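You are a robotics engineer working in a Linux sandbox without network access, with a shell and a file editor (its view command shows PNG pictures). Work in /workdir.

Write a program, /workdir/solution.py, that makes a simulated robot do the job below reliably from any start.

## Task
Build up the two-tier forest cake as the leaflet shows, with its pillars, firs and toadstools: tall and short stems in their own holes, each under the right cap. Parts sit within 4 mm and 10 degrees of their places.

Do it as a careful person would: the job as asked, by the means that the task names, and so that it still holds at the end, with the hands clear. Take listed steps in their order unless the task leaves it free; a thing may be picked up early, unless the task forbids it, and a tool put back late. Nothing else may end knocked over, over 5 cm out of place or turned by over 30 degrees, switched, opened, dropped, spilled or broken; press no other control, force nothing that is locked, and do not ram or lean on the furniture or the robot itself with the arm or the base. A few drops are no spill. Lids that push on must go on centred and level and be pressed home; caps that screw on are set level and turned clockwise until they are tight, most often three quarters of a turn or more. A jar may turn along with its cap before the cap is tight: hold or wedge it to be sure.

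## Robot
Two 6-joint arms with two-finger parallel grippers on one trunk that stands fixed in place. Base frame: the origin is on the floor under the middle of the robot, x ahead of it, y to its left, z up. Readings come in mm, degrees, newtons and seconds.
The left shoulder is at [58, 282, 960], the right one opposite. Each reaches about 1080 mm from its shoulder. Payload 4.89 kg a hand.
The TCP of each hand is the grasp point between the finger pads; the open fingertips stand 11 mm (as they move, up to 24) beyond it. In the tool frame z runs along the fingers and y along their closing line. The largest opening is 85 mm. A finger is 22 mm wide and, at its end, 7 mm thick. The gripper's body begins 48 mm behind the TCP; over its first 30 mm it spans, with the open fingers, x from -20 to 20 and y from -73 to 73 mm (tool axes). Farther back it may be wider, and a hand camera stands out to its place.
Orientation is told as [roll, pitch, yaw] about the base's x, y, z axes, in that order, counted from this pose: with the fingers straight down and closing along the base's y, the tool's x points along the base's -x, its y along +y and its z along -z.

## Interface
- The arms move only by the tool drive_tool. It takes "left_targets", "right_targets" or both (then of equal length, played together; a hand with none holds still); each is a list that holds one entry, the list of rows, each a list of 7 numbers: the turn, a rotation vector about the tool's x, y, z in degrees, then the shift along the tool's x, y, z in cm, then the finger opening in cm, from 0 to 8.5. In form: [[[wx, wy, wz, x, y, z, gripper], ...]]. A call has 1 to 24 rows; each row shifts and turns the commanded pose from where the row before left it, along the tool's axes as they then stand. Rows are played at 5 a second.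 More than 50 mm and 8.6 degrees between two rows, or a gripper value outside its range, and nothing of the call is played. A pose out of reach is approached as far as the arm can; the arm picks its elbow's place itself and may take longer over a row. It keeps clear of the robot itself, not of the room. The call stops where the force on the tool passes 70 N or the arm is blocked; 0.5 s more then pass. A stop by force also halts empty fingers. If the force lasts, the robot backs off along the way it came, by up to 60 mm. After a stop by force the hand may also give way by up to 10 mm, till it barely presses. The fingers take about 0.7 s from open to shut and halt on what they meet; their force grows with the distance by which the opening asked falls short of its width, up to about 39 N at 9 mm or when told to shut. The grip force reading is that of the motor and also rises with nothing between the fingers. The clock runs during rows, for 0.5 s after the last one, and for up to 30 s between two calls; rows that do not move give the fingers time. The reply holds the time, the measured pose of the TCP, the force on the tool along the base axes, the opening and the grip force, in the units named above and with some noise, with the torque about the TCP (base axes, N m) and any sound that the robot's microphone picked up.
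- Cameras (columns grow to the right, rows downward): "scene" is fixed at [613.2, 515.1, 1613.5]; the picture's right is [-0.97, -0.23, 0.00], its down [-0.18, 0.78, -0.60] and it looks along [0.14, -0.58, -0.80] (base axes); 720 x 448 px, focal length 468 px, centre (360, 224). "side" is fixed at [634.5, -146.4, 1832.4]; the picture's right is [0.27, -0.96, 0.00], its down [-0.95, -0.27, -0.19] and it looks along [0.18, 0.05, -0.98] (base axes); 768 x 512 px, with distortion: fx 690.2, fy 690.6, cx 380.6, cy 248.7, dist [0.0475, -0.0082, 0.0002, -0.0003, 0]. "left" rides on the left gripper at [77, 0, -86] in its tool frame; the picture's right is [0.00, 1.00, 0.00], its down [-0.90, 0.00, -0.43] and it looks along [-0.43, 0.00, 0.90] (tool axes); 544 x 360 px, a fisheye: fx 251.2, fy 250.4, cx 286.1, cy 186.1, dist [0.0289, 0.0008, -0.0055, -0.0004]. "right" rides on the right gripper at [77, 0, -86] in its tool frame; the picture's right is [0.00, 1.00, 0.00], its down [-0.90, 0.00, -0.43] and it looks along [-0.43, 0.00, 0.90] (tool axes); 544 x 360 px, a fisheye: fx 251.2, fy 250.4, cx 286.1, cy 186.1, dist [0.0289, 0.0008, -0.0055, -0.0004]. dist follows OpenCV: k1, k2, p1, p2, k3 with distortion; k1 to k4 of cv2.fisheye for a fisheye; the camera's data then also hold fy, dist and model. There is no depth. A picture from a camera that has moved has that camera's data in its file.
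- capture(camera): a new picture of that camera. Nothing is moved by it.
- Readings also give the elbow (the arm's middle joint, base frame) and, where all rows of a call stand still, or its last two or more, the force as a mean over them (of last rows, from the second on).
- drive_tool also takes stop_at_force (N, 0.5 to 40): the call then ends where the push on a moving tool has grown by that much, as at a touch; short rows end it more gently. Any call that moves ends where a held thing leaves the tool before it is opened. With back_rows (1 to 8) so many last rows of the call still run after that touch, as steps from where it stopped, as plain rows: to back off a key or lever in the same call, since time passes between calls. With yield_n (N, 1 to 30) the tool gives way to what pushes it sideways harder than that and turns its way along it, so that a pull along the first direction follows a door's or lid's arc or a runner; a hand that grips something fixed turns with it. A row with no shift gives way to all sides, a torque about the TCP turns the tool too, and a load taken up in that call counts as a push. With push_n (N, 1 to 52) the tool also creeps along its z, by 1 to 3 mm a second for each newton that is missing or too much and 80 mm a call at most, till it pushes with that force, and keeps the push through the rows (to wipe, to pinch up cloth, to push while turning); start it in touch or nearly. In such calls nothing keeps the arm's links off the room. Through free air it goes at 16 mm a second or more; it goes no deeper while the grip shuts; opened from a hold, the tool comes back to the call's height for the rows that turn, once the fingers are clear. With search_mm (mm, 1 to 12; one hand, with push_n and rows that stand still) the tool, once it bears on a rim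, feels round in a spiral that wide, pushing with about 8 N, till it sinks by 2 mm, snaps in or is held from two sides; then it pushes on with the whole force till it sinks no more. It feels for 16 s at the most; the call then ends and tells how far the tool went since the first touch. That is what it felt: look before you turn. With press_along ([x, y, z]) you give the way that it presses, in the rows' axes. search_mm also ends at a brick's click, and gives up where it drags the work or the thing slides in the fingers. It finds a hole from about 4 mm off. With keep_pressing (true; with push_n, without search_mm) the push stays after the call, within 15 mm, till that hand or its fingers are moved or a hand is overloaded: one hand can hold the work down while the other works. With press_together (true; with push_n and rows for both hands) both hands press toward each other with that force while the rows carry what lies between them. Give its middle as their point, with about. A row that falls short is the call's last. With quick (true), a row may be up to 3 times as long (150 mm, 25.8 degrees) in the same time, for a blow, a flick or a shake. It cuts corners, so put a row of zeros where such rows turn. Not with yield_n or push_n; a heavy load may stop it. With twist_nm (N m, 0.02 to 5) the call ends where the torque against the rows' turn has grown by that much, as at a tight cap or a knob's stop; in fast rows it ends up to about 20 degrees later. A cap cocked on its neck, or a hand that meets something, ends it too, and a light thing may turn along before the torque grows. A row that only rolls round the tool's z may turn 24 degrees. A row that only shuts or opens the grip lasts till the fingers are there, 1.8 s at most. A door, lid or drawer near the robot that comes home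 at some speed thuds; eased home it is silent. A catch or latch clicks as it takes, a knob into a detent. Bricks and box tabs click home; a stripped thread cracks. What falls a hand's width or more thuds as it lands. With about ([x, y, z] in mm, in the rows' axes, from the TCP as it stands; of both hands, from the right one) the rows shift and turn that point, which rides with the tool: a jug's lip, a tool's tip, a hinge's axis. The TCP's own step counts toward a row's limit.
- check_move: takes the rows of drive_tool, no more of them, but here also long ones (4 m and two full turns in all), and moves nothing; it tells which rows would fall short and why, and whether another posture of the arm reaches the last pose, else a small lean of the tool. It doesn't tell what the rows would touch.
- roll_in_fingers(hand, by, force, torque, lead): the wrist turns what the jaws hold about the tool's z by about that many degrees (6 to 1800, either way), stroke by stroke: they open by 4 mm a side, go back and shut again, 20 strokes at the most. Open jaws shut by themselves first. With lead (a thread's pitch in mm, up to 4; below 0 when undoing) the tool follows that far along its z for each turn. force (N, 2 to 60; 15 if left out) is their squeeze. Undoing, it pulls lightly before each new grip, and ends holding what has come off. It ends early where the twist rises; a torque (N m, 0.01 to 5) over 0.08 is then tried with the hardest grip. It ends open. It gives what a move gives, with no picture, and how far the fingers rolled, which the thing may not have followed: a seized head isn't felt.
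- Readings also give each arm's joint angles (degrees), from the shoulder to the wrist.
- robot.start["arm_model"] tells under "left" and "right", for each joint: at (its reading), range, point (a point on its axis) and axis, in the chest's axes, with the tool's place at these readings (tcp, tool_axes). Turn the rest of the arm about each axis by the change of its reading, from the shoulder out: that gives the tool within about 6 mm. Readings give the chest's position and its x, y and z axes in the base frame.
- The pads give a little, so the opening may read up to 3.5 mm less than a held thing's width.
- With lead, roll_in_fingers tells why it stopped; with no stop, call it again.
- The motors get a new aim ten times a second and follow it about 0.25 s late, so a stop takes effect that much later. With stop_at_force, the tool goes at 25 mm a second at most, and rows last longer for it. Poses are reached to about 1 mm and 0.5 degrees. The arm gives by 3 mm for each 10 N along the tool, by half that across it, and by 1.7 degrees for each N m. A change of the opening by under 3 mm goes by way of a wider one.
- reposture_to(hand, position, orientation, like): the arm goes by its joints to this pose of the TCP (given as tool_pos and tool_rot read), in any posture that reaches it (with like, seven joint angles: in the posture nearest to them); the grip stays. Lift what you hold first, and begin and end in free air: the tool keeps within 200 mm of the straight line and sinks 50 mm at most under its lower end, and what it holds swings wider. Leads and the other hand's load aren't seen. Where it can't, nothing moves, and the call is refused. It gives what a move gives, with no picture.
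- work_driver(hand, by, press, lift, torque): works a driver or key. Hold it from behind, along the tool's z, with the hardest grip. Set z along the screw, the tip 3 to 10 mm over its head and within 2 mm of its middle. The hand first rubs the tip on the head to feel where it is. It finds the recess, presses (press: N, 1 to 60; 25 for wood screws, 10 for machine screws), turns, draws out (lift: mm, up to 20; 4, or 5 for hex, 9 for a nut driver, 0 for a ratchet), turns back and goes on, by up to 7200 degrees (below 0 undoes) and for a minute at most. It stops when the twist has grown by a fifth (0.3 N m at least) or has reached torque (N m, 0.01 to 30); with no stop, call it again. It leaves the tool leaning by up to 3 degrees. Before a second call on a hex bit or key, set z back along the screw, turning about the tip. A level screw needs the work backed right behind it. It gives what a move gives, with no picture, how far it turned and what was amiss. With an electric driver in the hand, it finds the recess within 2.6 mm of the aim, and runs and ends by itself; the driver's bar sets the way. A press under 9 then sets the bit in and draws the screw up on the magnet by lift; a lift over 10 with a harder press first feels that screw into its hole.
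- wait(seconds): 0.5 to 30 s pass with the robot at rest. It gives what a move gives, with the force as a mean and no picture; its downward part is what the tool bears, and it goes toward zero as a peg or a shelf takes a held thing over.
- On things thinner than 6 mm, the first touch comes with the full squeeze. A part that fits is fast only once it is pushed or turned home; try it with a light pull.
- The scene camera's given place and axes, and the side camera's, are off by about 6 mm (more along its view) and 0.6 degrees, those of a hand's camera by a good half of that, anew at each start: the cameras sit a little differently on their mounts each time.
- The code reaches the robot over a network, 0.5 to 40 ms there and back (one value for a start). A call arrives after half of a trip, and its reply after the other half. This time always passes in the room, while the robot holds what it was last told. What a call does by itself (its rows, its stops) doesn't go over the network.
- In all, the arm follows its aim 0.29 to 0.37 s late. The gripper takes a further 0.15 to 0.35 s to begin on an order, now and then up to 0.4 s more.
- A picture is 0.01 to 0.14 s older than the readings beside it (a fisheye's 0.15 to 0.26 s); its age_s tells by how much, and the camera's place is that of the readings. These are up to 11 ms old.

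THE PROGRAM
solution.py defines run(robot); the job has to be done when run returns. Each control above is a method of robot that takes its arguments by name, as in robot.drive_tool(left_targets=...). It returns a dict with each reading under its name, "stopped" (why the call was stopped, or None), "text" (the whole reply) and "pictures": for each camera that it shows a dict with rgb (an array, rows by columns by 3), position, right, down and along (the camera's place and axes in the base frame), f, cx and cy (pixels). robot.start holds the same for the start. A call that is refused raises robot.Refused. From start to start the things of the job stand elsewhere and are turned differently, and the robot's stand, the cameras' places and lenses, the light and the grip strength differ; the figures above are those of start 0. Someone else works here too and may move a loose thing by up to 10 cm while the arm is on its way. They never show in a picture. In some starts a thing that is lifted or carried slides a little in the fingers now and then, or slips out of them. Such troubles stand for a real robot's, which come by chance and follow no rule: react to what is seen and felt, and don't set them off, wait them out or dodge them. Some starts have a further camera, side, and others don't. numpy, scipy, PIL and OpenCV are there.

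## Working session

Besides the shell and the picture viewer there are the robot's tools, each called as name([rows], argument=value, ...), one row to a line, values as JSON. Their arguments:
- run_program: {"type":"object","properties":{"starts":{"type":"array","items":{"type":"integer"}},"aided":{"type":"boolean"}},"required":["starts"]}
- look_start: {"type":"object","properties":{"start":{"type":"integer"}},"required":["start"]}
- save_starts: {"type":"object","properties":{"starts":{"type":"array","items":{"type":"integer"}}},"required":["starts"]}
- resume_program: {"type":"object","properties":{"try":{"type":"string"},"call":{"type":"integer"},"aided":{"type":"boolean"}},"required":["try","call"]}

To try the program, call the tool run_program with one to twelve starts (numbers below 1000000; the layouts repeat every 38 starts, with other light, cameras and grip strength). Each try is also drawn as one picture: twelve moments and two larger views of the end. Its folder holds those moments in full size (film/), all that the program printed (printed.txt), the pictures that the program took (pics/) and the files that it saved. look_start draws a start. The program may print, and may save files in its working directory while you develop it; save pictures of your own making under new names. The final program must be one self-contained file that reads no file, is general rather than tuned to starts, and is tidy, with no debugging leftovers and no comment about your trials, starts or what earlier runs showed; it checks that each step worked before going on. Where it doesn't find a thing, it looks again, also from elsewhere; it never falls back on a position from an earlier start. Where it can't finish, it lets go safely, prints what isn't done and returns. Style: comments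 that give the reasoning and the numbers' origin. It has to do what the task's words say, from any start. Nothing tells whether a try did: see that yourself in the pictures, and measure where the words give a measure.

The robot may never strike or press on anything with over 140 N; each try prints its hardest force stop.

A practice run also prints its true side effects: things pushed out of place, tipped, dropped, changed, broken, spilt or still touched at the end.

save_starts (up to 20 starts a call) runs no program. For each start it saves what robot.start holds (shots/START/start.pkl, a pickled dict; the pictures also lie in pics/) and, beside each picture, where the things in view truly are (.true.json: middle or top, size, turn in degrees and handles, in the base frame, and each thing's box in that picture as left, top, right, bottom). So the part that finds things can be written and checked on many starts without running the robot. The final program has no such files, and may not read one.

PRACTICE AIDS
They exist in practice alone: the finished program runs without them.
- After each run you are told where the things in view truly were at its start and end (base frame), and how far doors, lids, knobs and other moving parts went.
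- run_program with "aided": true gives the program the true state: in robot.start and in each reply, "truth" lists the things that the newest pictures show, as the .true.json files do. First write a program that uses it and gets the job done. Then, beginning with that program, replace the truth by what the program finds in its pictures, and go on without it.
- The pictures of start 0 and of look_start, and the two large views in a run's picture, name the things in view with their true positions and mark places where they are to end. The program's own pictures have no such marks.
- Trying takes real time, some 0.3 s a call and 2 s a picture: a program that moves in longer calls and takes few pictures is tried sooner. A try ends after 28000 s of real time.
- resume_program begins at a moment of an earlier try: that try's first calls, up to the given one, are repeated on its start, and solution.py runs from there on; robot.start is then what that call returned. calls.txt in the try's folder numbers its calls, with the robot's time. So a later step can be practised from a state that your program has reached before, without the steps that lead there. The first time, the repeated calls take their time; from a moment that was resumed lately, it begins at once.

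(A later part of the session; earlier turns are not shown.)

```bash
cd /workdir && cat src/p3_view.py src/p4_bench.py
```

```text
# ---------------------------------------------------------------------------------------------
# Pictures
# ---------------------------------------------------------------------------------------------
# Colours as brightness, green over red and green over blue (logarithms, counted from the table's
# colour), and how far each strays with the shade; read off the parts in close-up pictures.
COLOURS = {name: np.array(rows) for name, rows in {
    "board": [(-0.29, 0.25, 0.32), (0.6, 0.08, 0.10)],
    "rack": [(-0.22, -0.14, 0.07), (0.4, 0.05, 0.07)],
    "slate": [(-0.57, 0.11, -0.22), (0.4, 0.06, 0.06)],
    "fir": [(-0.79, 0.34, 0.11), (0.4, 0.12, 0.09)],
    "red": [(-0.20, -0.47, -0.16), (0.5, 0.20, 0.10)],
    "yellow": [(-0.10, -0.07, 0.41), (0.5, 0.08, 0.14)],
    "brown": [(-0.33, -0.165, -0.03), (0.35, 0.06, 0.07)],
    "cream": [(0.0, 0.03, -0.02), (0.6, 0.08, 0.12)],       # the table, and the flank of an upright stem
    "white": [(0.2, 0.08, -0.13), (0.5, 0.09, 0.11)],       # the same flank when it faces the light
}.items()}


class View:
    """A picture with its camera."""

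    def __init__(self, picture, mount=np.zeros(6), tint=None):
        self.picture = picture
        self.tint = tint    # the table's colour as this camera shows it
        # Logarithms make an edge as strong in shadow as in light; the 12 keeps the grain of black down.
        self.log = np.log(cv2.GaussianBlur(picture["rgb"].astype(np.float32), (0, 0), 0.7) + 12.0)
        self.free = np.ones(self.log.shape[:2], np.uint8)       # 1 where the picture shows the scene
        if picture.get("model") == "fisheye":
            rows, columns = np.indices(self.free.shape)
            self.free[np.hypot(columns - picture["cx"], rows - picture["cy"]) > 1.1 * picture["f"]] = 0
        left, _, right = np.linalg.svd(np.stack([picture[k] for k in ("right", "down", "along")], 1))
        self.given_axes = left @ right
        self.remount(mount)
        self.hands = []     # (boxes, place, axes) of the hands, which may hide things
        self.load = None    # and a part that one of them holds
        self.maps = {}

    def retint(self, tint):
        self.tint, self.maps = tint, {}

    def remount(self, mount):
        self.eye = self.picture["position"] + self.given_axes @ mount[:3]
        self.axes = self.given_axes @ turn(mount[3:])

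    def project(self, points):
        """Pixel (column, row) of base-frame points."""
        camera = self.picture
        x, y, z = np.moveaxis((points - self.eye) @ self.axes, -1, 0)
        if camera.get("model") == "fisheye":
            radius = np.hypot(x, y) + 1e-9
            angle = np.arctan2(radius, z)
            scale = angle * np.polyval([*camera["dist"][::-1], 1.0], np.minimum(angle, 1.5) ** 2) / radius
        else:
            scale = 1 / np.maximum(z, 1.0)
            if "dist" in camera:    # the tangential terms stay far below a pixel
                scale = scale * np.polyval([*camera["dist"][1::-1], 1.0], np.minimum((x * x + y * y) * scale ** 2, 2))
        return np.stack([camera["cx"] + camera["f"] * x * scale,
                         camera["cy"] + camera.get("fy", camera["f"]) * y * scale], -1)

    @staticmethod
    def sample(image, pixels):
        """Values of an image at pixels of any array shape; 0 outside it."""
        flat = pixels.reshape(-1, 2).astype(np.float32)
        padded = np.pad(flat, ((0, -len(flat) % 1024 or 1024), (0, 0))).reshape(-1, 1024, 2)    # remap wants a picture
        values = cv2.remap(image, padded, None, cv2.INTER_LINEAR)
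        return values.reshape(-1, *image.shape[2:])[:len(flat)].reshape(pixels.shape[:-1] + image.shape[2:])

    def shows(self, pixels):
        return self.sample(self.free, pixels) > 0

    def likeness(self, name, pixels):
        """How well pixels fit a colour, 0 to 1.  The cream parts are hardly told from the table by their
        colour, but what faces upward on them is whiter: "spot" marks such small patches, and "shadow"
        small dark ones."""
        if name not in self.maps:
            window = (disc(11, 1, 11) > 0.5).astype(np.uint8)
            if name == "spot":
                raised = cv2.morphologyEx(self.log[..., 2], cv2.MORPH_TOPHAT, window)
                bluer = (self.log[..., 2] - self.log[..., 0]) - (self.tint[2] - self.tint[0])
                fits = np.clip(raised / 0.2 - 0.15, 0, 1) * np.clip(bluer / 0.08 - 0.9, 0, 1)
            elif name == "shadow":
                fits = np.clip(cv2.morphologyEx(self.log.mean(axis=2), cv2.MORPH_BLACKHAT, window) / 0.3, 0, 1)
            else:
                colour = (self.log - self.tint) @ np.array([[1 / 3, -1, 0], [1 / 3, 1, 1], [1 / 3, 0, -1]])
                mean, spread = COLOURS[name]
                fits = np.exp(-0.5 * np.sum(((colour - mean) / spread) ** 2, axis=2))
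            self.maps[name] = np.rint(255 * fits).astype(np.uint8)
        return self.sample(self.maps[name], pixels) / 255

    def grey(self):
        return self.picture["rgb"].mean(axis=2, dtype=np.float32)

    def edge_field(self):
        """Each pixel's edge as a vector at twice its normal's angle, so that dark-to-light and
        light-to-dark count alike.  Faint edges reach nearly the same length, 1, as strong ones."""
        gx, gy = (cv2.Sobel(self.log, -1, *order, scale=1 / 8) for order in ((1, 0), (0, 1)))
        field = np.stack([dot(gx, gx) - dot(gy, gy), 2 * dot(gx, gy)], -1)
        strength = norm(field)
        floor = 4 * np.percentile(strength[self.free > 0], 30) + 1e-4       # keeps the grain down
        return (field / (cv2.dilate(strength, np.ones((3, 3), np.uint8)) + floor)[..., None]).astype(np.float32)

    def behind_hands(self, points):
        hidden = [boxes_block(boxes + np.array([-1, 1] * 3), p, R, self.eye, points) for boxes, p, R in self.hands]
        return np.any(hidden + ([self.load.blocks(self.eye, points)] if self.load else []), axis=0)

    def hide_hand(self, arm):
        """Marks where the camera's own hand covers the picture."""
        for box in hand_boxes(arm.opening)[:IN_SIGHT]:
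            points = box_points(box + 0.7 * np.array([-1, 1] * 3), 20.0) @ arm.R.T + arm.p
            points = points[(points - self.eye) @ self.axes[:, 2] > 5]
            if len(points) > 2:
                cv2.fillConvexPoly(self.free, cv2.convexHull(self.project(points).round().astype(np.int32)), 0)

    def flat(self, image, middle, half, size):
        """An image laid out on the level plane round a point, at size mm a cell (rows along x, columns
        along y), and where that is in sight."""
        x, y = [np.arange(-round(h / size), round(h / size) + 1) * size for h in np.broadcast_to(half, 2)]
        pixels = self.project(middle + np.stack(np.broadcast_arrays(x[:, None], y, 0.0), -1))
        return self.sample(image, pixels), self.shows(pixels)


def disc(radius, size, half):
    """A square of cells, half mm to each side, that holds 1 within a radius and 0 outside it."""
    steps = np.arange(-round(half / size), round(half / size) + 1) * size
    return np.clip((radius - np.hypot(steps[:, None], steps)) / size + 0.5, 0, 1).astype(np.float32)


def hole_map(view, middle, half, radius, size):
    """How much each cell of the plane round a point looks like the middle of a dark hole, -1 to 1."""
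    rim = round((radius + 3.0) / size) * size
    image, seen = view.flat(view.log.mean(axis=2), middle, round(half / size) * size + rim, size)
    template = 1 - disc(radius, size, rim)
    match = cv2.matchTemplate(image, template, cv2.TM_CCOEFF_NORMED)
    whole = cv2.matchTemplate(seen.astype(np.float32), np.ones_like(template), cv2.TM_CCORR) > 0.9 * template.size
    return np.where(whole, match, 0.0)


def find_hole(view, mouth, radius, search):
    """The middle of a hole's mouth within search mm of where it is expected, or None."""
    if unit(view.eye - mouth)[2] < 0.35:    # seen so flat that it is a slit
        return None
    match = hole_map(view, mouth, search, radius, 0.5)
    if match.max() < 0.7:
        return None
    mouth = mouth + [*(np.array(np.unravel_index(match.argmax(), match.shape)) - len(match) // 2) * 0.5, 0.0]
    # The rim is where it gets brighter fastest along each spoke; a circle is laid through that.
    spokes, steps = heading(np.arange(32) * 360 / 32), np.arange(radius - 2.2, radius + 2.2, 0.1)
    pixels = view.project(mouth + spokes[:, None] * steps[:, None])
    profiles = map_coordinates(view.grey, [pixels[..., 1], pixels[..., 0]], order=3, prefilter=False, mode="nearest")
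    rim = steps[gaussian_filter1d(profiles, 3, axis=1, order=1, mode="nearest").argmax(axis=1)]
    fit = least_squares(lambda c: spokes[:, :2] @ c[:2] + c[2] - rim, [0, 0, radius], loss="cauchy", f_scale=0.2)
    if np.median(abs(fit.fun)) > 0.3 or abs(fit.x[2] - radius) > 0.8:
        return None
    return mouth + [*fit.x[:2], 0.0]


def match_holes(views, holes, middle, search, yaws):
    """The pose (x, y, yaw) near middle at which a pattern of holes fits the views best, and how well."""
    extent = np.ceil(max(norm(mouth[:2]) for mouth, _ in holes)) + 1
    maps = {(z, radius): np.max([hole_map(view, np.array([*middle[:2], z]), extent + search, radius, 1.0)
                                 for view in views], axis=0).clip(0) ** 2
            for z, radius in {(mouth[2], radius) for mouth, radius in holes}}
    width, best = 2 * int(search) + 1, (-1.0, None)
    for yaw in yaws:
        total = 0
        for mouth, radius in holes:
            x, y = (on_table((0, 0, yaw), mouth)[:2] + extent).round().astype(int)
            total = total + maps[mouth[2], radius][x:x + width, y:y + width] / len(holes)
        if total.max() > best[0]:
            shift = np.array(np.unravel_index(total.argmax(), total.shape)) - int(search)
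            best = (total.max(), np.array([*(middle[:2] + shift), yaw]))
    return best[1], best[0]


def sight_holes(view, pose, holes, search):
    """Those of a body's holes that a view shows: their places on the body, and where they are seen."""
    found = [(mouth, find_hole(view, on_table(pose, mouth), radius, search)) for mouth, radius in holes]
    found = [pair for pair in found if pair[1] is not None]
    return np.array([pair[0] for pair in found]).reshape(-1, 3), np.array([pair[1] for pair in found]).reshape(-1, 3)


def fit_pose(pose, mouths, seen):
    """Moves a body's pose so that its holes lie where they were seen; the old pose counts a little,
    which settles what a single hole leaves open."""
    def misfit(x):
        return np.r_[(on_table(x, mouths) - seen)[:, :2].ravel(), 0.03 * (x - pose) * [1, 1, 3]]

    fit = least_squares(misfit, pose, loss="soft_l1", f_scale=0.4)
    return fit.x, norm(on_table(fit.x, mouths) - seen)


def calibrate(cake, shots):
    """Fits the cake's pose and the mounts of the hand cameras to the holes seen in shots, a list of
    (arm, view).  Returns the pose, and the typical misfit in pixels."""
    arms = list(dict.fromkeys(arm for arm, _ in shots))
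    for search in (9.0, 3.0):
        sightings = []
        for arm, view in shots:
            view.remount(arm.mount)
            mouths, seen = sight_holes(view, cake, CAKE_HOLES, search)
            sightings.append((arms.index(arm), view, mouths, view.project(seen)))
        count = sum(len(mouths) for _, _, mouths, _ in sightings)
        if count < 3 * len(shots):
            raise Trouble("too few of the cake's holes are in sight")

        def misfit(x):
            mounts, errors = x[3:].reshape(-1, 6), []
            for index, view, mouths, pixels in sightings:
                view.remount(mounts[index])
                errors.append((view.project(on_table(x[:3], mouths)) - pixels).ravel())
            # A mount is off by about 2 mm across its view, 5 along it and 0.25 degrees; a hole is seen to 0.4 pixels.
            return np.concatenate(errors + [(0.4 * mounts / [2, 2, 5, 0.25, 0.25, 0.25]).ravel()])

        fit = least_squares(misfit, np.concatenate([cake] + [arm.mount for arm in arms]), loss="soft_l1", f_scale=0.6)
        cake = fit.x[:3]
        for arm, mount in zip(arms, fit.x[3:].reshape(-1, 6)):
            arm.mount = mount
    for arm, view in shots:
        view.remount(arm.mount)
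    return cake, np.median(abs(fit.fun[:2 * count]))


# ---------------------------------------------------------------------------------------------
# What stands on the table
# ---------------------------------------------------------------------------------------------
CELL = 1.5
CORNER = np.array([450.0, -900.0])      # of the grid of heights, which covers what the arms reach
GRID = np.stack(np.indices((640, 1200)), -1) * CELL + CORNER
MARGINS = (1.5, 3.0, 4.5, 7.5, 12.0, 18.0)


def cells(points):
    index = ((points[..., :2] - CORNER) / CELL + 0.5).astype(np.int32)
    return index[..., 0].clip(0, GRID.shape[0] - 1), index[..., 1].clip(0, GRID.shape[1] - 1)


class Relief:
    """The height of everything on the table, widened by each of the margins.  The hand comes and
    goes straight up and down, so a pose is free if all of the hand is above the relief."""

    def __init__(self, heights):
        # How high the middle of a link's ball has to stay is worked out on cells 4 times as wide.
        coarse = heights.reshape(len(heights) // 4, 4, -1, 4).max(axis=(1, 3))
        aside = (4 * CELL * np.hypot(*np.indices((21, 21)) - 10) - 10.0).clip(0, LINK_RADIUS)
        self.for_balls = grey_dilation(coarse, footprint=aside < LINK_RADIUS,
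                                       structure=np.sqrt(LINK_RADIUS ** 2 - aside ** 2)).repeat(4, 0).repeat(4, 1)
        self.levels = []
        for step in np.diff(MARGINS, prepend=0.0):
            heights = cv2.dilate(heights, (disc(step, CELL, step) > 0.2).astype(np.uint8))
            self.levels.append(heights)

    def clearance(self, balls):
        return np.min(balls[..., 2] - self.for_balls[cells(balls)], axis=-1)

    def room(self, fingers, rest, balls):
        """How much room the arm has, from 0 (none) to 4.  The fingers, whose place is known best, get
        by with the smaller margins, and with none under their tips."""
        at_fingers, at_rest, clearance = cells(fingers), cells(rest), self.clearance(balls)
        return sum(np.all(fingers[..., 2] > self.levels[k][at_fingers], axis=-1) & (clearance > MARGINS[k + 2])
                   & np.all(rest[..., 2] > self.levels[k + 2][at_rest] + MARGINS[k + 2], axis=-1) for k in range(4))

    def lift(self, points, balls):
        """How far an arm has to rise to clear everything by the widest margin."""
        return np.maximum(np.max(self.levels[-1][cells(points)] - points[..., 2], axis=-1), -self.clearance(balls)) + MARGINS[-1]


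class Bench:
    """The things of the job, as far as they have been found."""

    def __init__(self):
        self.cake = None        # its pose: x, y, yaw
        self.trays = {}         # by kind
        self.table = np.outer([-1, 1], [np.inf, np.inf])        # its least and greatest x and y
        self.loose = []         # parts that are still to be built in
        self.built = {}         # the others, by their seat
        self.tried = collections.Counter()      # how often a part has been brought to each seat
        self.known = np.zeros(GRID.shape[:2], bool)     # where any of these things has stood
        self.last_seen = None   # where a part went missing
        self.surveyed = False

    def parts(self, without=()):
        return [part for part in self.loose + list(self.built.values()) if part not in without]

    def missing(self):
        return STOCK - collections.Counter(part.kind for part in self.parts())

    def open_holes(self):
        return [hole for hole, seat in zip(CAKE_HOLES, PILLARS + STEMS + FIRS) if seat not in self.built]

    def add(self, part):
        """Books a part as built in if it sits in a seat, else as loose.  At a seat's depth it can only be
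        in the hole or on the pin, whatever the pictures make of the last millimetres sideways.  What
        comes out the same after a second try is held to the task's own 4 mm and 10 degrees."""
        for seat in SEATS:
            foot = on_table(self.cake, seat.foot)
            aside, (height, lean) = norm((part.foot - foot)[:2]), (2.5, 8.0) if self.tried[seat] < 2 else (4.0, 10.0)
            if seat.kind == part.kind and aside < 8.0 and abs(part.foot[2] - foot[2]) < height and part.lean < lean:
                self.built[seat] = part if aside < 3.0 else Part(part.kind, foot)
                return
        self.loose.append(part)

    def remove(self, part):
        self.loose = [other for other in self.loose if other is not part]
        self.built = {seat: other for seat, other in self.built.items() if other is not part}

    def move_cake(self, pose):
        """What is built in goes along."""
        rotation = turn(UP * (pose[2] - self.cake[2]))
        shift = np.append(pose[:2], 0) - rotation @ np.append(self.cake[:2], 0)
        self.cake, self.built = pose, {seat: part.moved(rotation, shift) for seat, part in self.built.items()}

    def within_table(self, points, margin):
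        return np.all((points[..., :2] > self.table[0] + margin) & (points[..., :2] < self.table[1] - margin))

    def floor(self, points):
        """The height of the surface that a thing would rest on at these places."""
        x, y = points[..., 0], points[..., 1]
        height = np.full(x.shape, TABLE, np.float32)
        for tray in self.trays.values():
            c, s, _ = heading(tray.pose[2])
            u, v = x - tray.pose[0], y - tray.pose[1]
            height[(abs(c * u + s * v) < tray.half[0]) & (abs(c * v - s * u) < tray.half[1])] = tray.top
        if self.cake is not None:
            distance = np.hypot(x - self.cake[0], y - self.cake[1])
            height[distance < BOARD_RADIUS] = BOARD_TOP
            height[distance < CAKE_RADIUS] = CAKE_TOP
        return height

    def hidden(self, eye, points, without=()):
        """Which points something on the table hides from an eye."""
        hidden = np.zeros(len(points), bool)
        for part in self.parts(without) + [Part("cake", [*self.cake[:2], TABLE - 0.5])]:
            # Only a part near the lines of sight needs the full test.
            reach = np.hypot(part.length / 2, part.outline[:, 1].max())
            if len(points) and norm(np.cross(unit(points - eye), part.middle - eye)).min() < reach:
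                hidden |= part.blocks(eye, points)
        for tray in self.trays.values():
            hidden |= tray.blocks(eye, points)
        return hidden

    def relief(self, without=()):
        heights = self.floor(GRID)
        slices = [np.vstack(pair) for part in self.parts(without) for rings in [part.rings(3.0, 24)]
                  for pair in zip(rings, rings[1:])]
        layer = np.zeros_like(heights)
        for points in sorted(slices, key=lambda points: points[:, 2].max()):
            cv2.fillConvexPoly(layer, cv2.convexHull(np.stack(cells(points)[::-1], -1)), points[:, 2].max())
        heights = np.maximum(heights, layer)
        # Away from the job's things the table has not been looked at closely, so it counts as taken:
        # by boxes and the like, and behind the cake by the leaflet, which leans back and is 280 high.
        self.known |= heights > TABLE
        known = self.known.copy()
        for part in without:
            known[cells(part.rings())] = True
        distance = CELL * cv2.distanceTransform((~known).astype(np.uint8), cv2.DIST_L2, 5).clip(0, 1000)
        behind = GRID[..., 0].astype(np.float32) - (self.cake[0] + 185.0 if self.cake is not None else 900.0)
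        unknown = np.maximum(np.clip(2 * (distance - 90), 0, 65), np.clip(2 * np.minimum(behind, distance - 15), 0, 280))
        unknown[GRID[..., 0] < self.table[0, 0] - 15] = 0       # nothing stands in front of the table
        if not self.surveyed:
            unknown = np.maximum(unknown, 120.0)    # as high as a pillar in the rack
        return Relief(np.maximum(heights, TABLE + unknown).astype(np.float32))


# ---------------------------------------------------------------------------------------------
# Getting about
# ---------------------------------------------------------------------------------------------
ARM_GAP = 30.0      # kept between the two arms; the robot itself stops them at about 10
ASTRAY = 15.0       # a long move ends up to 10 mm off, as the arm sags differently at its two ends
SLACK = 4.0         # degrees kept from the joints' ends
PARKING = np.array([480.0, 520.0, 1050.0])      # of the left hand: clear of the table and of all that the other arm does


class Rig:
    """The two arms over the bench.  One of them is parked, unless it comes to look at a part that the
    other holds.  It then leaves first, by the way it came, so that the arms never get entangled."""

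    def __init__(self, robot):
        self.arms = []
        self.arms += [Arm(robot, side, self.arms) for side in ("left", "right")]
        self.bench = Bench()
        self.visitor = None     # the arm that has come to look

    def other(self, arm):
        return self.arms[arm is self.arms[0]]

    def gap_to_other(self, arm):
        """A function that tells how near an arm in some tool poses comes to the other one, up to ARM_GAP.
        An arm that holds a part is about to go down and then up."""
        other, radii = self.other(arm), (0.0, LINK_RADIUS)
        rises = np.linspace(-80 if other.held.kind == "pillar" else -30, 50, 5) if other.held else np.zeros(1)
        trees = [cKDTree(points.reshape(-1, 3)) for points in other.cloud(other.p + np.outer(rises, UP), np.array([other.R] * len(rises)))]

        def gap(p, R):
            points, balls = arm.cloud(p, R)
            return np.min([tree.query(spots, distance_upper_bound=ARM_GAP + mine + theirs)[0].min(axis=-1) - mine - theirs
                           for spots, mine in zip((points[:, ::2], balls), radii) for tree, theirs in zip(trees, radii)],
                          axis=0).clip(None, ARM_GAP)

        return gap

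    def route(self, arm, p, R, relief, least=ARM_GAP, slack=0.0):
        """Poses that lead from above the arm's pose to above a goal and keep at least some gap to the
        other arm and some slack in the joints, or None.  The joints turn evenly, so none runs into its
        end; the hand rises once, as far as it has to, and sinks once."""
        t, ends = np.linspace(0, 1, 90), np.array([arm.p, arm.p, p, p])
        outward, gap, best = (ends - arm.base) * [1, 1, 0], self.gap_to_other(arm), None
        for draw, tuck, lean in ((0, 0, 0), (0, 25, 0), (90, 0, 0), (180, 0, 0), (180, 35, 0), (0, 0, 15), (0, 0, 30)):
            # An outstretched arm cannot rise: it then bends its elbow on the way, first draws the hand
            # straight in, or leans the fingers outward, which brings the wrist nearer.
            stops = ends - unit(outward) * np.minimum([0, draw, draw, 0], (norm(outward) - 550).clip(0))[:, None]
            leaned = turn(np.cross(unit(outward), UP) * np.array([0, lean, lean, 0])[:, None]) @ [arm.R, arm.R, R, R]
            share = draw / 1000 + lean / 150
            q, ticks = arm.joints(stops, leaned)[0], [0, share, 1 - share, 1]
            q = np.stack([np.interp(t, ticks, angles) for angles in q.T], -1)
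            places, axes, _ = arm.chain(q + tuck * np.outer(np.sin(np.pi * t), [0, -0.5, 1, 0.5, 0, 0]))
            heights = np.maximum(places[:, 2] + relief.lift(*arm.cloud(places, axes)),
                                 np.linspace(arm.p[2], p[2], len(t)))
            heights = maximum_filter1d(heights, 3)
            places[:, 2] = np.minimum(np.maximum.accumulate(heights), np.maximum.accumulate(heights[::-1])[::-1])
            if arm.joints(places, axes)[1].min() > slack:
                nearest = gap(np.vstack([np.linspace(arm.p, places[0], 4), places[::2], np.linspace(places[-1], p, 4)]),
                              np.concatenate([[arm.R] * 4, axes[::2], [R] * 4])).min()
                if nearest >= least:
                    best, least = (places, axes), nearest
                if nearest >= ARM_GAP:
                    break
        return best

    def drive(self, arm, p, R, relief, descend=True):
        """Takes a hand to a pose, or to the end of the route straight above it."""
        # If need be, the elbow gives the last degrees that planning does not count on.
        route = self.route(arm, p, R, relief, ARM_GAP / 3) or self.route(arm, p, R, relief, ARM_GAP / 3, -7.0)
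        if route is None:
            raise Trouble(f"the {arm.side} arm finds no way to {p.round()}")
        places, axes = route
        # Rows of at most 35 mm and 7.5 degrees; the robot rounds corners, which the margins allow for.
        rotations = Rotation.from_matrix(axes)
        turns = np.degrees((rotations[1:] * rotations[:-1].inv()).magnitude())
        clock = np.r_[0, np.cumsum(np.maximum(norm(np.diff(places, axis=0)) / 35, turns / 7.5) + 1e-6)]
        ticks = np.linspace(0, clock[-1], int(clock[-1]) + 2)[1:]
        rows = zip(np.stack([np.interp(ticks, clock, v) for v in places.T], -1), Slerp(clock, rotations)(ticks).as_matrix())
        stop = (places[0, 2] - arm.p[2] > 2 and arm.move(places[0])) or arm.follow(rows)
        if not stop and descend and norm(arm.p - places[-1]) < ASTRAY and places[-1, 2] - p[2] > 2:
            stop, places = arm.move(p, R), [p]
        if stop or norm(arm.p - places[-1]) > ASTRAY:
            raise Trouble(f"the {arm.side} arm did not get to its goal: {stop or 'it fell short'}")

    def park(self, arm):
        if self.visitor not in (None, arm):
            self.park(self.visitor)
        place = PARKING * [1, arm.sign, 1]
        if norm(arm.p - place) > 20:
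            self.drive(arm, place, tool_axes(0, 0, 0), self.bench.relief())
        self.visitor = None

    def make_room(self, arm):
        """Gets ready for an arm to set out: the other is parked, or else this one sets out from its parking."""
        self.park(arm if self.other(arm).held else self.other(arm))

    def travel(self, arm, p, R, relief=None, descend=True):
        self.make_room(arm)
        self.visitor = arm if self.other(arm).held else None
        self.drive(arm, p, R, relief or self.bench.relief(), descend)

    def shoot(self, arm):
        """A picture from a hand where it stands, with the hands that may hide things in it."""
        view = arm.look()
        view.hands = [(hand_boxes(a.opening)[:IN_SIGHT if a is arm else None], a.p, a.R) for a in self.arms]
        return view

    def vantage(self, arm, points, cost, distance, without, relief):
        """A tool pose from which the arm's camera sees points, or None.  cost rates the directions from
        the points to the camera; 1 weighs as much as a degree off the ideal direction."""
        other, target = self.other(arm), points.mean(axis=0)
        # The target shows above the picture's middle, away from the fingers, by the angle "raised".
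        azimuth, elevation, twist, stretch, raised = combinations(
            np.arange(0, 360, 15), (-30, -15, 0, 15, 25, 35, 45, 60, 75, 89), np.arange(0, 360, 30), (1.0, 1.25, 1.55), (8, 24))
        outward = heading(azimuth) * np.cos(np.radians(elevation))[:, None] + np.outer(np.sin(np.radians(elevation)), UP)
        right = heading(azimuth + 90)
        aim = np.stack([right, np.cross(right, outward), -outward], -1)
        R = aim @ turn(np.outer(twist, UP)) @ turn(np.outer(raised, [-1, 0, 0])) @ CAMERA_AXES.T
        eyes = target + distance * stretch[:, None] * outward
        p = eyes - R @ CAMERA
        q, slack = arm.joints(p, R)
        costs = (cost(outward) + 60 * (stretch - 1) + 0.06 * abs(q - arm.joints(arm.p, arm.R)[0]).max(axis=1)
                 + 0.5 * np.maximum(angle_between(R[..., 2], -UP) - 60, 0) + (0.1 if other.held else 0.6) * raised)
        order = np.flatnonzero(slack > 2 * SLACK)
        order = order[np.argsort(costs[order])]
        gap, best, unseen, blocked = self.gap_to_other(arm), (np.inf, None), {}, 0
        for batch in np.array_split(order, len(order) // 100 + 1):
            if not len(batch) or costs[batch[0]] > best[0] or blocked > 40:
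                break
            batch = batch[relief.lift(*arm.cloud(p[batch], R[batch])) < 0]
            for k in batch[gap(p[batch], R[batch]) >= ARM_GAP] if len(batch) else []:
                key = tuple(eyes[k].round())
                if key not in unseen:
                    hidden = self.bench.hidden(eyes[k], points, without)
                    unseen[key] = np.mean(hidden | boxes_block(hand_boxes(other.opening), other.p, other.R, eyes[k], points))
                if costs[k] + 150 * unseen[key] < best[0]:
                    if self.route(arm, p[k], R[k], relief):
                        best = (costs[k] + 150 * unseen[key], (p[k], R[k]))
                    else:
                        blocked += 1
        return best[1]

    def observe(self, arms, points, cost, distance=200.0, without=()):
        """A picture of points from the first of some arms whose camera gets to see them well."""
        relief = self.bench.relief()
        for arm in arms:
            self.make_room(arm)
            pose = self.vantage(arm, points, cost, distance, without, relief)
            if pose:
                self.travel(arm, *pose, relief)
                return self.shoot(arm)
        raise Trouble(f"no camera gets to see {points.mean(axis=0).round()}")


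def looking_from(azimuth, elevation):
    """A cost for Rig.vantage that asks for one direction."""
    ideal = heading(azimuth) * np.cos(np.radians(elevation)) + UP * np.sin(np.radians(elevation))
    return lambda outward: angle_between(outward, ideal)
```

```bash
cd /workdir && cat src/p5_find.py src/p6_plan.py
```

```text
# ---------------------------------------------------------------------------------------------
# Finding things
# ---------------------------------------------------------------------------------------------
OFFSETS = np.arange(-14.0, 14.1, 0.5)       # pixels across an expected edge at which it is looked for
SCATTER = np.random.default_rng(0).normal(size=(400, 6))


def freedoms(shifts=(), turns=()):
    """The ways a thing may be off, as rows of a shift and a turn, each of the size to be expected."""
    return np.array([[*shift, 0, 0, 0] for shift in shifts] + [[0, 0, 0, *spin] for spin in turns], float)


def leeway(level, height, lean, spin=0.0):
    return freedoms(np.diag([level, level, height]), np.diag([lean, lean, spin]))


class Match:
    """A thing's edges laid over pictures.  For each point of them that is in sight: how much there is
    an edge at each offset across it, and how far it shifts as the thing moves."""

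    def __init__(self, thing, views, bench, without=()):
        self.thing = thing
        profiles, slopes, weights, rims = [np.zeros((0, len(OFFSETS)))], [np.zeros((0, 6))], [[]], [[]]
        self.sight = 0.0        # how many whole sights of the thing the views add up to
        for view in views:
            points, directions = thing.edges(view.eye)
            count = len(points)
            keep = view.shows(view.project(points)) & ~view.behind_hands(points)
            points, directions = points[keep], directions[keep]
            keep = ~bench.hidden(view.eye, points, without)
            points, directions = points[keep], directions[keep]
            if len(points) < 8:
                continue
            pixels = view.project(points)
            jacobian = view.project(points[:, None] + np.eye(3)) - pixels[:, None]
            along = np.einsum("nk,nkj->nj", directions, jacobian)
            normal = unit(along[:, ::-1] * [1, -1])
            doubled = np.stack([normal[:, 0] ** 2 - normal[:, 1] ** 2, 2 * normal[:, 0] * normal[:, 1]], -1)
            field = view.sample(view.edge_field, pixels[:, None] + OFFSETS[:, None] * normal[:, None])
            profiles.append(dot(field, doubled[:, None]))
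            slope = dot(jacobian, normal[:, None])
            slopes.append(np.hstack([slope, np.radians(np.cross(points - thing.middle, slope))]))
            weights.append(np.minimum(norm(along), 1.5))        # by the edge's length in the picture
            rims.append(abs(directions @ thing.axis) < 0.01)
            self.sight += len(points) / count
        self.profiles, self.slopes, self.weights = np.vstack(profiles), np.vstack(slopes), np.concatenate(weights)
        self.rims = np.concatenate(rims)
        self.score = self.rate(self.profiles[:, abs(OFFSETS) < 0.6].max(axis=1))

    def rate(self, found):
        """A score from 0 to 1.  Rims and flanks both have to fit, as any long edge would do for a flank."""
        overall = self.weights @ found / (self.weights.sum() + 10)
        rims, flanks = ((weights @ found + 10 * overall) / (weights.sum() + 10)
                        for weights in (self.weights * self.rims, self.weights * (1 - self.rims)))
        return np.sqrt(np.maximum(rims, 0) * np.maximum(flanks, 0))

    def shifted(self, step):
        rotation = turn(step[3:])
        return self.thing.moved(rotation, self.thing.middle - rotation @ self.thing.middle + step[:3])

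    def scatter(self, ways, blur):
        """The best of many trial steps, and its score."""
        trials = SCATTER[:, :len(ways)] * np.linspace(0, 1.1, len(SCATTER))[:, None] ** 0.5
        index = np.rint((self.slopes @ (trials @ ways).T - OFFSETS[0]) * 2).astype(int).clip(0, len(OFFSETS) - 1)
        profiles = gaussian_filter1d(self.profiles.clip(-0.2), 2 * blur, axis=1)    # shading must not outvote a thin edge
        scores = self.rate(np.take_along_axis(profiles, index, axis=1))
        best = np.argmax(scores - 0.003 * dot(trials, trials))
        return trials[best] @ ways, scores[best]

    def polish(self, ways, so_far):
        """The step that draws each point to the edge beside it, by least squares.  Edges are seen to
        about a pixel, and neighbouring points err together, so that each counts for a tenth."""
        slopes, x = self.slopes @ ways.T, np.zeros(len(ways))
        so_far = so_far @ np.linalg.pinv(ways)
        for width in (1.6, 1.6, 1.2, 1.2, 0.9, 0.9, 0.9, 0.9):
            pull = self.profiles.clip(0) ** 2 * np.exp(-0.5 * ((OFFSETS - (slopes @ x)[:, None]) / width) ** 2)
            mass = pull.sum(axis=1) + 1e-9
            weighted = slopes.T * (0.3 * self.weights * mass / (mass + 1))
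            x = np.linalg.solve(weighted @ slopes + np.eye(len(ways)), weighted @ (pull @ OFFSETS / mass) - so_far)
        return x @ ways


def fit(thing, views, bench, ways):
    """Moves a thing, in the given ways, to where the pictures show its edges, and scores it."""
    without, total = [thing], np.zeros(6)
    for stage in range(4):
        match = Match(thing, views, bench, without)
        step = match.scatter(ways / (1 + 2 * stage), 1.5 - 0.7 * stage)[0] if stage < 2 else match.polish(ways, total)
        thing, total = match.shifted(step), total + step
    match = Match(thing, views, bench, without)
    thing.score, thing.sight = match.score, match.sight
    return thing


def facing(views, point, count):
    """The nearest views that have a point in their picture."""
    views = [view for view in views if view.shows(view.project(point))]
    return sorted(views, key=lambda view: norm(view.eye - point))[:count]


def colour_map(views, name, points):
    """How well points have a colour in all views; near views count for more."""
    total = weights = 1e-3
    for view in views:
        pixels = view.project(points)
        weight = view.shows(pixels) / (1 + (norm(points - view.eye) / 300) ** 4)
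        total, weights = total + weight * view.likeness(name, pixels), weights + weight
    return (total / (weights + 0.15)).astype(np.float32)


def level_grid(middle, half, size, z):
    x, y = [middle[k] + np.arange(-half[k], half[k] + 1e-6, size) for k in (0, 1)]
    return np.stack(np.broadcast_arrays(x[:, None], y, z), -1)


def best_match(image, template):
    match = cv2.filter2D(image, -1, template.astype(np.float32), borderType=cv2.BORDER_CONSTANT)
    return match.max(), np.unravel_index(match.argmax(), match.shape)


def table_tint(view):
    """The table's colour in a picture, roughly: most of what the hands see at first is table."""
    image, seen = view.flat(view.log, np.array([850.0, 0.0, TABLE]), (200, 500), 5.0)
    return np.median(image[seen], axis=0)


def board_tint(views, bench):
    """The same from the cake's board, which is the same green on any table."""
    points, colours = on_table(bench.cake, polar(140.0, 0, BOARD_TOP) @ turn(np.outer(np.arange(0, 360, 3), UP))), []
    for view in views:
        pixels = view.project(points)
        colours += list(view.sample(view.log, pixels)[view.shows(pixels) & ~bench.hidden(view.eye, points)])
    return np.median(colours, axis=0) - [-0.3, -0.05, -0.37]


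def relocate(pose, holes, views, bench):
    """The pose of the cake or the rack by those of its holes that the views show, and how many they are."""
    sightings = []
    for view in views:
        rims = [on_table(pose, mouth + radius * heading(np.arange(0, 360, 90)) + UP) for mouth, radius in holes]
        clear = [hole for hole, rim in zip(holes, rims) if norm(rim[0] - view.eye) < 330
                 and not np.any(view.behind_hands(rim) | bench.hidden(view.eye, rim))]
        sightings.append((view, *sight_holes(view, pose, clear, 5.0)))

    def misfit(x):
        """In pixels, of which a hole is off by half a one; the old pose is good to 1.5 mm and 0.7 degrees."""
        errors = [(view.project(on_table(x, mouths)) - view.project(seen)).ravel() for view, mouths, seen in sightings]
        return np.concatenate(errors + [0.5 * (x - pose) / [1.5, 1.5, 0.7]])

    return least_squares(misfit, pose, loss="soft_l1", f_scale=0.5).x, sum(len(seen) for _, _, seen in sightings)


def find_cake(views):
    """The middle of the cake, roughly, by its green board; or None."""
    grid = level_grid((850, 0), (400, 700), 4.0, BOARD_TOP)
    ring = disc(BOARD_RADIUS, 4.0, 172) - disc(CAKE_RADIUS + 4, 4.0, 172)
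    score, at = best_match(colour_map(views, "board", grid), (2 * ring - disc(170, 4.0, 172)) / ring.sum())
    return grid[at][:2] if score > 0.15 else None


def find_tray(kind, views, bench):
    """The rack or the slate, by its colour and then by its rim; or None."""
    half, top = TRAYS[kind]
    grid, patch = level_grid(bench.cake, (320, 640), 4.0, top), level_grid((0, 0), (168, 168), 4.0, 0.0)
    image, found = colour_map(views, kind, grid), []
    for yaw in range(0, 180, 6):
        outside = np.max(abs(patch @ turn(UP * yaw))[..., :2] - half, axis=-1)
        score, at = best_match(image, (2.0 * (outside < 0) - (outside < 18)) / np.sum(outside < 0))
        found.append((score, *grid[at][:2], yaw))
    score, *pose = max(found)
    tray = Tray(kind, pose)
    tray = fit(tray, facing(views, tray.middle, 6), bench, leeway(5, 0, 0, 3))
    return tray if score > 0.15 and tray.score > 0.25 else None


def find_table(views, bench):
    """Where the table ends, if it does within 160 mm of the things on it.  The robot faces it squarely,
    and its edge is a line at table height across which the colour steps (by 0.3 or more) in all views."""
    taken = GRID[bench.floor(GRID) > TABLE]
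    box, table = np.array([taken.min(axis=0), taken.max(axis=0)]), np.outer([-1, 1], [np.inf, np.inf])
    for end, k in np.ndindex(2, 2):
        lines = box[end, k] + (2 * end - 1) * np.arange(-12.0, 160, 3)
        points = np.full((len(lines), 120, 3), TABLE)
        points[..., k], points[..., 1 - k] = lines[:, None], np.linspace(*box[:, 1 - k], 120)
        pixels = [view.project(points) for view in views]
        colours, seen = (np.concatenate([look(view, at) for view, at in zip(views, pixels)], axis=1)
                         for look in (lambda view, at: view.sample(view.log, at), View.shows))
        steps = [norm(np.median((after - before)[both], axis=0)) if both.any() else 0.0
                 for before, after, both in zip(colours, colours[2:], seen[:-2] & seen[2:])]
        if max(steps) > 0.15:
            table[end, k] = lines[np.argmax(steps) + 1]
    return table


def usual_leeway(part):
    """How far off a part that rests somewhere may be from a first guess."""
    if part.kind in CAPS:
        return leeway(4, 2, 8)
    if part.lean < 20:
        return leeway(3, 0.4, 1.5)
    level, down = across(part.axis)
    return freedoms([3 * level, part.length / 8 * part.axis, 1.5 * down], [(4 if part.lean > 65 else 10) * level, 10 * UP])


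def colour_fit(part, views, bench):
    """How well the part has its colour where the views show it, 0 to 1."""
    name = part.kind if part.kind in COLOURS else "cream" if part.lean < 45 else "white"
    heights = np.linspace(0.7, 0.85, 5) if part.kind == "tier" else np.linspace(0.35, 0.75, 5)
    found = [0.0]
    for view in views:
        points = part.at(heights * part.length)
        points = points + unit(view.eye - points) * part.radius(heights * part.length)[:, None]
        underside = part.kind in CAPS and angle_between(part.foot - view.eye, part.axis) < 60
        if underside:
            points = part.foot + 0.7 * (part.rings(count=5)[0] - part.foot)
        pixels = view.project(points)
        seen = view.shows(pixels) & ~view.behind_hands(points) & ~bench.hidden(view.eye, points, [part])
        found += list(view.likeness("white" if underside else name, pixels)[seen])
    return np.mean(found)


def peaks(image, shapes, count):
    """The cells at which an image best shows one of the shapes on an empty ground, and which shape."""
    matches = []
    for shape in shapes:
        ground = cv2.dilate(shape, disc(3, 1, 3).round().astype(np.uint8)) - shape
        matches.append(cv2.filter2D(image, -1, shape / shape.sum() - 0.8 * ground / ground.sum()))
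    match = np.max(matches, axis=0)
    found = np.argwhere((match == cv2.dilate(match, np.ones((9, 9), np.uint8))) & (match > 0.06))
    found = sorted(map(tuple, found), key=lambda at: -match[at])[:count]
    return [(at, int(np.argmax([match[at] for match in matches]))) for at in found]


def lying(kind, place, way, bench):
    """The pose in which a part lies with its middle over a place, pointing one way: its weight is as
    low as it can get."""
    shape = Part(kind, np.zeros(3))
    along = np.linspace(-0.5, 0.5, 81) * shape.length
    radii = shape.radius(along + shape.length / 2)
    pitch = np.radians(np.arange(-40.0, 41.0))[:, None]
    floor = bench.floor(place + (along * np.cos(pitch))[..., None] * way)
    z = np.max(floor + radii * np.cos(pitch) - along * np.sin(pitch), axis=1)
    k = np.argmin(z + np.average(along, weights=radii ** 2) * np.sin(pitch[:, 0]))
    axis = np.cos(pitch[k]) * way + np.sin(pitch[k]) * UP
    return Part(kind, [*place[:2], z[k]] - shape.length / 2 * axis, axis)


def sitting(kind, place, bench):
    """The same for a cap that sits on its underside, which may be across an edge."""
    radius, height = OUTLINE[kind][0, 1], OUTLINE[kind][-1, 0]
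    way, slant = combinations(np.arange(0, 360, 15), np.arange(0, 37, 3))
    rotations = turn(heading(way) * slant[:, None])
    spoke, share = combinations(np.arange(0, 360, 15), (0.2, 0.4, 0.6, 0.8, 0.97))
    points = (heading(spoke) * radius * share[:, None] - 0.4 * height * UP) @ np.swapaxes(rotations, 1, 2)     # from its weight
    z = np.max(bench.floor(points + place) - points[..., 2], axis=1)
    axis = rotations[z.argmin()] @ UP
    return Part(kind, [*place[:2], z.min()] - 0.4 * height * axis, axis)


def toppled(kind, place, axis):
    """The pose of a cap that lies on its flank or its dome, at a place on the floor."""
    part = Part(kind, place - OUTLINE[kind][-1, 0] / 2 * axis, axis)
    return Part(kind, part.foot + (place[2] - part.rings()[..., 2].min()) * UP, axis)


def distinct(poses):
    return [pose for n, pose in enumerate(poses) if all(angle_between(pose.axis, other.axis) > 5 for other in poses[:n])]


def at_rest(guess, part, bench):
    """The nearest poses in which a part, fitted from a guess, can stay by itself."""
    floor = bench.floor(part.middle[None])[0]
    if guess.lean < 20 and not -7 < guess.foot[2] - floor < 12:     # in a hole or on a pin
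        return [guess]
    if part.kind in CAPS and part.lean < 65:    # at an edge, a few millimetres decide whether it tips over
        return distinct([sitting(part.kind, part.middle + shift, bench) for shift in [0, *4 * heading(np.arange(0, 360, 90))]])
    if part.kind in CAPS:
        return [toppled(part.kind, np.append(part.middle[:2], floor), part.axis)]
    if part.lean < 20:
        return [Part(part.kind, [*part.middle[:2], floor])]
    return [lying(part.kind, part.middle, unit(part.axis * [1, 1, 0]), bench)]


def hole_guesses(kind, bench):
    """Poses that a part would have in the rack, or built in.  Where it went missing, it may also lean
    with just the tip of its peg caught in a hole."""
    holes = [(on_table(bench.cake, seat.mouth), seat.depth) for seat in SEATS if seat.kind == kind and bench.tried[seat]]
    if kind in RACK_KINDS and "rack" in bench.trays:
        holes += [(mouth, rack_depth(kind)) for mouth in on_table(bench.trays["rack"].pose, RACK_MOUTHS)]
    for mouth, depth in holes:
        yield Part(kind, mouth - depth * UP)
        if kind in RACK_KINDS and bench.last_seen is not None and norm((mouth - bench.last_seen)[:2]) < 40:
            for way, lean in itertools.product(heading(np.arange(0, 360, 30)), (25, 50)):
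                axis = turn(lean * way) @ UP
                yield Part(kind, mouth - 4 * axis, axis)


def colour_guesses(kind, count, views, bench, middle, half):
    """Poses for a part wherever its colour shows at the height at which it would if it stood or lay there."""
    size, colour = 2.5, kind if kind in COLOURS else "spot"
    floor, patch = level_grid(middle, half, size, 0.0), level_grid((0, 0), (70, 70), size, 0.0)
    floor[..., 2] = bench.floor(floor)
    length, radius = OUTLINE[kind][-1, 0], OUTLINE[kind][:, 1].max()
    height, spread = (10.0, radius) if kind in CAPS else {"fir": (38.0, 10.0), "tier": (96.0, 7.0)}.get(kind, (length - 2, 4.0))
    image = colour_map(views, colour, floor + UP * height)
    if kind in ("short", "tall"):   # much glints like a stem's pin, but little of that has a cream flank and a shadow below
        shadow = cv2.dilate(colour_map(views, "shadow", floor), np.ones((3, 3), np.uint8))
        image = np.sqrt(image * shadow) * colour_map(views, "cream", floor + UP * length / 2)
    places = [floor[at] for at, _ in peaks(image, [disc(spread, size, 30)], count)]
    yield from (sitting(kind, place, bench) if kind in CAPS else Part(kind, place) for place in places)
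    if kind in CAPS and bench.last_seen is not None:    # a cap that has fallen may lie any way up; its underside is white
        undersides = [floor[at] for at, _ in peaks(colour_map(views, "white", floor + UP * length), [disc(radius, size, 30)], count)]
        for leans, spots in (((90, 125), places), ((150,), undersides)):
            for lean, spot, way in itertools.product(leans, spots, heading(np.arange(0, 360, 45))):
                yield toppled(kind, spot, turn(lean * way) @ UP)
        yield from (toppled(kind, spot, -UP) for spot in undersides)
    if kind in SLATE_KINDS:
        return
    extent = 22.0 if kind == "fir" else length / 2      # only a fir's crown is green
    ways = heading(np.arange(0, 180.0, 15))
    shapes = [((abs(patch @ way) < extent) & (abs(patch @ np.cross(UP, way)) < 0.75 * radius)).astype(np.float32) for way in ways]
    for (at, k), sign in itertools.product(peaks(colour_map(views, colour, floor + UP * 11), shapes, count), (1, -1)):
        # Near a step in the floor, a little more to the front or back makes for quite another slope.
        yield from distinct([lying(kind, floor[at] + shift * ways[k], sign * ways[k], bench) for shift in (0, -9, 9)])


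def confirm(guess, views, bench, known=False):
    """A guess, fitted to the pictures, or None if they do not bear it out.  True parts score from 0.3
    upward, and mere chance up to 0.2.  Less colour is asked of a part that is known to have been there."""
    views = facing(views, guess.middle, 6)
    if not known and colour_fit(guess, views, bench) < 0.15:
        return None
    match = Match(guess, views[:4], bench)
    step, score = match.scatter(usual_leeway(guess), 1.5)
    if score < 0.06 and not known:
        return None
    part = fit(match.shifted(step), views, bench, usual_leeway(guess))
    # Edges leave a part's height and lean in doubt, so a pose of rest wins unless it fits clearly worse.
    resting = max((fit(pose, views, bench, 0.3 * usual_leeway(pose)) for pose in at_rest(guess, part, bench)), key=lambda pose: pose.score)
    part = resting if resting.score > 0.85 * part.score else part
    core = part.at(np.linspace(0.1 if part.lean > 65 else 0.7, 0.9, 9) * part.length)
    possible = np.all(core[:, 2] >= bench.floor(core)) and bench.within_table(part.middle, 0.0)
    least = 0.36 if part.kind in CAPS and part.lean > 45 and not known else 0.24    # so many guesses give chance more room
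    return part if possible and part.score > least and colour_fit(part, views, bench) > (0.08 if known else 0.25) else None


def find_parts(kinds, views, bench, middle, half):
    """Looks for the missing parts of some kinds, in holes and then in a stretch of the table.  The best
    fits are taken first, as a part also half fits guesses of other kinds at its place."""
    for in_holes in (True, False):
        guesses = [guess for kind, count in bench.missing().items() if kind in kinds for guess in (
            hole_guesses(kind, bench) if in_holes else colour_guesses(kind, count + 6, views, bench, middle, half))]
        found = [confirm(guess, views, bench) for guess in guesses if not any(map(guess.overlaps, bench.parts()))]
        for part in sorted(filter(None, found), key=lambda part: -part.score):
            if bench.missing()[part.kind] and not any(map(part.overlaps, bench.parts())):
                bench.add(part)
# ---------------------------------------------------------------------------------------------
# Planning grips
# ---------------------------------------------------------------------------------------------
# The heights over its foot at which each kind may be gripped, the better first; a fir's are its rims.
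GRIP_HEIGHTS = {"pillar": (98.0,), "tall": (36.0, 28.0), "short": (26.0, 24.0), "fir": (28.0, 43.5, 58.4), "tier": (80.0,),
                **dict.fromkeys(CAPS, (6.5, 8.5))}
# Where on the pad that point may lie: across the pad, and back from its end.  Near a corner it holds
# less well, but only there can a slanting finger take what lies close to the table.
PAD_SPOTS = [(0.0, 11.0), (0.0, 7.0), (0.0, 4.5)] + [(side * x, back) for x, back in ((4, 7), (6, 5), (7.5, 3.5)) for side in (1, -1)]
PLAY = 9.0          # the fingers open by so much more than a part is wide
FLOOR_GAP = 0.7     # left under the fingertips
DROP = 5.5          # where the fingertips meet the floor, a peg may be left to fall so far into its hole
ROOM_COSTS = np.array([np.inf, 14.0, 6.0, 2.0, 0.0])
AZIMUTHS = np.arange(0.0, 360.0, 15.0)

Grip = collections.namedtuple("Grip", "cost held width opening height style skew", defaults=(0.0, None, 0.0))
Plan = collections.namedtuple("Plan", "cost arm grip azimuth", defaults=(np.inf, None, None, None))


@functools.lru_cache(maxsize=None)
def grips(kind, upturned=False):
    """The ways to hold a kind of part, the best first.  Its axis lies between the pads, and may slant
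    to either side of the fingers' direction; a slant costs, as the part is then pressed in sideways."""
    shape, found = Part(kind, np.zeros(3)), []
    for tilt, (rank, height), (x, back) in itertools.product(range(-90, 91, 10), enumerate(GRIP_HEIGHTS[kind]), PAD_SPOTS):
        axis, width = turn([0.0, tilt, 0.0]) @ (UP if upturned else -UP), 2 * shape.radius(height)
        held = Part(kind, np.array([x, 0.0, fingertip(width) - back]) - height * axis, axis)
        heights = np.arange(0.0, shape.length)
        between = heights[(abs(held.at(heights)[:, 0]) < PAD_HALF) & (held.at(heights)[:, 2] < fingertip(width))]
        widest = shape.radius(between).max()
        if 2 * widest < width + 1.8:      # else the pads would meet a wider place first
            # A stem that still widens where it leaves the pads is squeezed out, the more the flatter it crosses their end.
            wedge = max(shape.radius(between[0] - 1) - widest, 0) / max(-axis[2], 0.3) if kind in ("tall", "short") else 0
            cost = 40 / min(back, PAD_HALF - abs(x)) + 2 * rank + min(abs(tilt) / 20, 3.3) ** 2 + 500 * wedge ** 2
            found.append(Grip(cost, held, width, width + PLAY, height, (kind, tilt, height)))
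    return sorted(found, key=lambda grip: grip.cost)


def skew_grips(kind):
    """Grips for a lying part that the hand cannot meet squarely: opened wider, the fingers turn it as they shut."""
    found = [grip._replace(cost=grip.cost + 0.3 * abs(skew) + reach / 10, skew=skew, style=(kind, skew),
                           opening=(grip.width + 2 * reach * heading(abs(skew))[1]) / heading(skew)[0] + PLAY)
             for grip in grips(kind) for skew in (-45, -30, -15, 15, 30, 45) for reach in (12, 22)
             if abs(grip.style[1]) >= 40 and grip.height == GRIP_HEIGHTS[kind][0]]
    return sorted((grip for grip in found if grip.opening < FULL_OPENING), key=lambda grip: grip.cost)


def as_gripped(part, grip):
    """The part as it lies once the fingers have shut."""
    pivot, rotation = part.at(grip.height), turn(grip.skew * UP)
    return part.moved(rotation, pivot - rotation @ pivot)


def poses_for(held, part, azimuths):
    """Tool poses that bring a held part onto a part's pose, turned about its axis by the azimuths."""
    first = unit(np.cross([0.0, 1.0, 0.0], held.axis))
    closing = heading(azimuths)[..., :2] @ np.array(across(part.axis))
    axis = np.broadcast_to(part.axis, closing.shape)
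    R = np.stack([np.cross(closing, axis), closing, axis], -1) @ np.array([first, np.cross(held.axis, first), held.axis])
    return part.foot - R @ held.foot, R


def rate_poses(arm, grip, part, azimuths, bench, relief, give=2.0):
    """Tool poses for taking or leaving a part at each azimuth, coming from above, and what they cost;
    inf where it cannot be done.  The hand stays higher by up to give mm where the floor is in its way,
    and for what lies flat it goes down as far as the floor allows."""
    p, R = poses_for(grip.held, part, azimuths)
    tips = np.stack(combinations((-PAD_HALF, PAD_HALF), np.array([-0.5, 0.5]) * (grip.width + 7), fingertip(grip.width)), -1)
    tips = tips @ np.swapaxes(R, -1, -2) + p[:, None]
    rise = np.max(bench.floor(tips) + FLOOR_GAP - tips[..., 2], axis=1).clip(-2.5 if 45 < part.lean < 135 else 0.0)
    p = p + np.outer(rise, UP)
    costs, slack = np.full(len(p), np.inf), arm.joints(p, R)[1]
    k = np.flatnonzero((slack > SLACK) & (rise < give))
    if len(k):
        fingers, rest, balls = arm.body(p[k], R[k], grip.opening)
        load = grip.held.rings(12.0, 6).reshape(-1, 3) @ np.swapaxes(R[k], -1, -2) + p[k, None]
        lift = np.maximum(relief.lift(np.concatenate([fingers, rest, load], axis=1), balls), 35.0)
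        slack = np.minimum(slack[k], arm.joints(p[k] + lift[:, None] * UP, R[k])[1])
        costs[k] = (ROOM_COSTS[relief.room(fingers, rest, balls)] + np.where(slack > SLACK, 30 / np.maximum(slack, SLACK), np.inf)
                    + 10 * (rise[k].clip(0) / give) ** 2 + 10 * abs(R[k, 2, 1])    # fingers that close level press nothing sideways
                    + 0.03 * np.maximum(-arm.sign * (p[k] - 200 * R[k, :, 2])[:, 1], 0))    # leaves the other arm its side
    return costs, p, R


def plan_grips(arms, part, goals, bench, limit=np.inf, skew=False):
    """For each goal, the best plan to take a part there: the arm, the grip, and its azimuth at the part.
    It has no arm if there is none that costs less than the limit."""
    relief, plans = bench.relief([] if skew else [part]), [Plan(limit)] * len(goals)
    for grip, arm in itertools.product(skew_grips(part.kind) if skew else grips(part.kind, part.upturned), arms):
        if all(plan.cost < grip.cost for plan in plans):
            break
        gripped = as_gripped(part, grip)
        surface = gripped.rings(8.0, 6)
        if skew and np.any(bench.floor(surface) > surface[..., 2] + 2):     # it has no room to turn
            continue
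        taking = grip.cost + 5 * arm.setbacks[grip.style] + rate_poses(arm, grip, gripped, AZIMUTHS, bench, relief)[0]
        for k, goal in enumerate(goals):
            if taking.min() < plans[k].cost:
                leaving = rate_poses(arm, grip, goal, AZIMUTHS, bench, relief, DROP)[0]
                # The tier's pegs are hidden till it is lifted, so some turn in every quarter has to be open.
                total = taking.min() + (leaving.reshape(4, -1).min(axis=0).max() if part.kind == "tier" else leaving.min())
                if total < plans[k].cost:
                    plans[k] = Plan(total, arm, grip, AZIMUTHS[taking.argmin()])
    return plans
```

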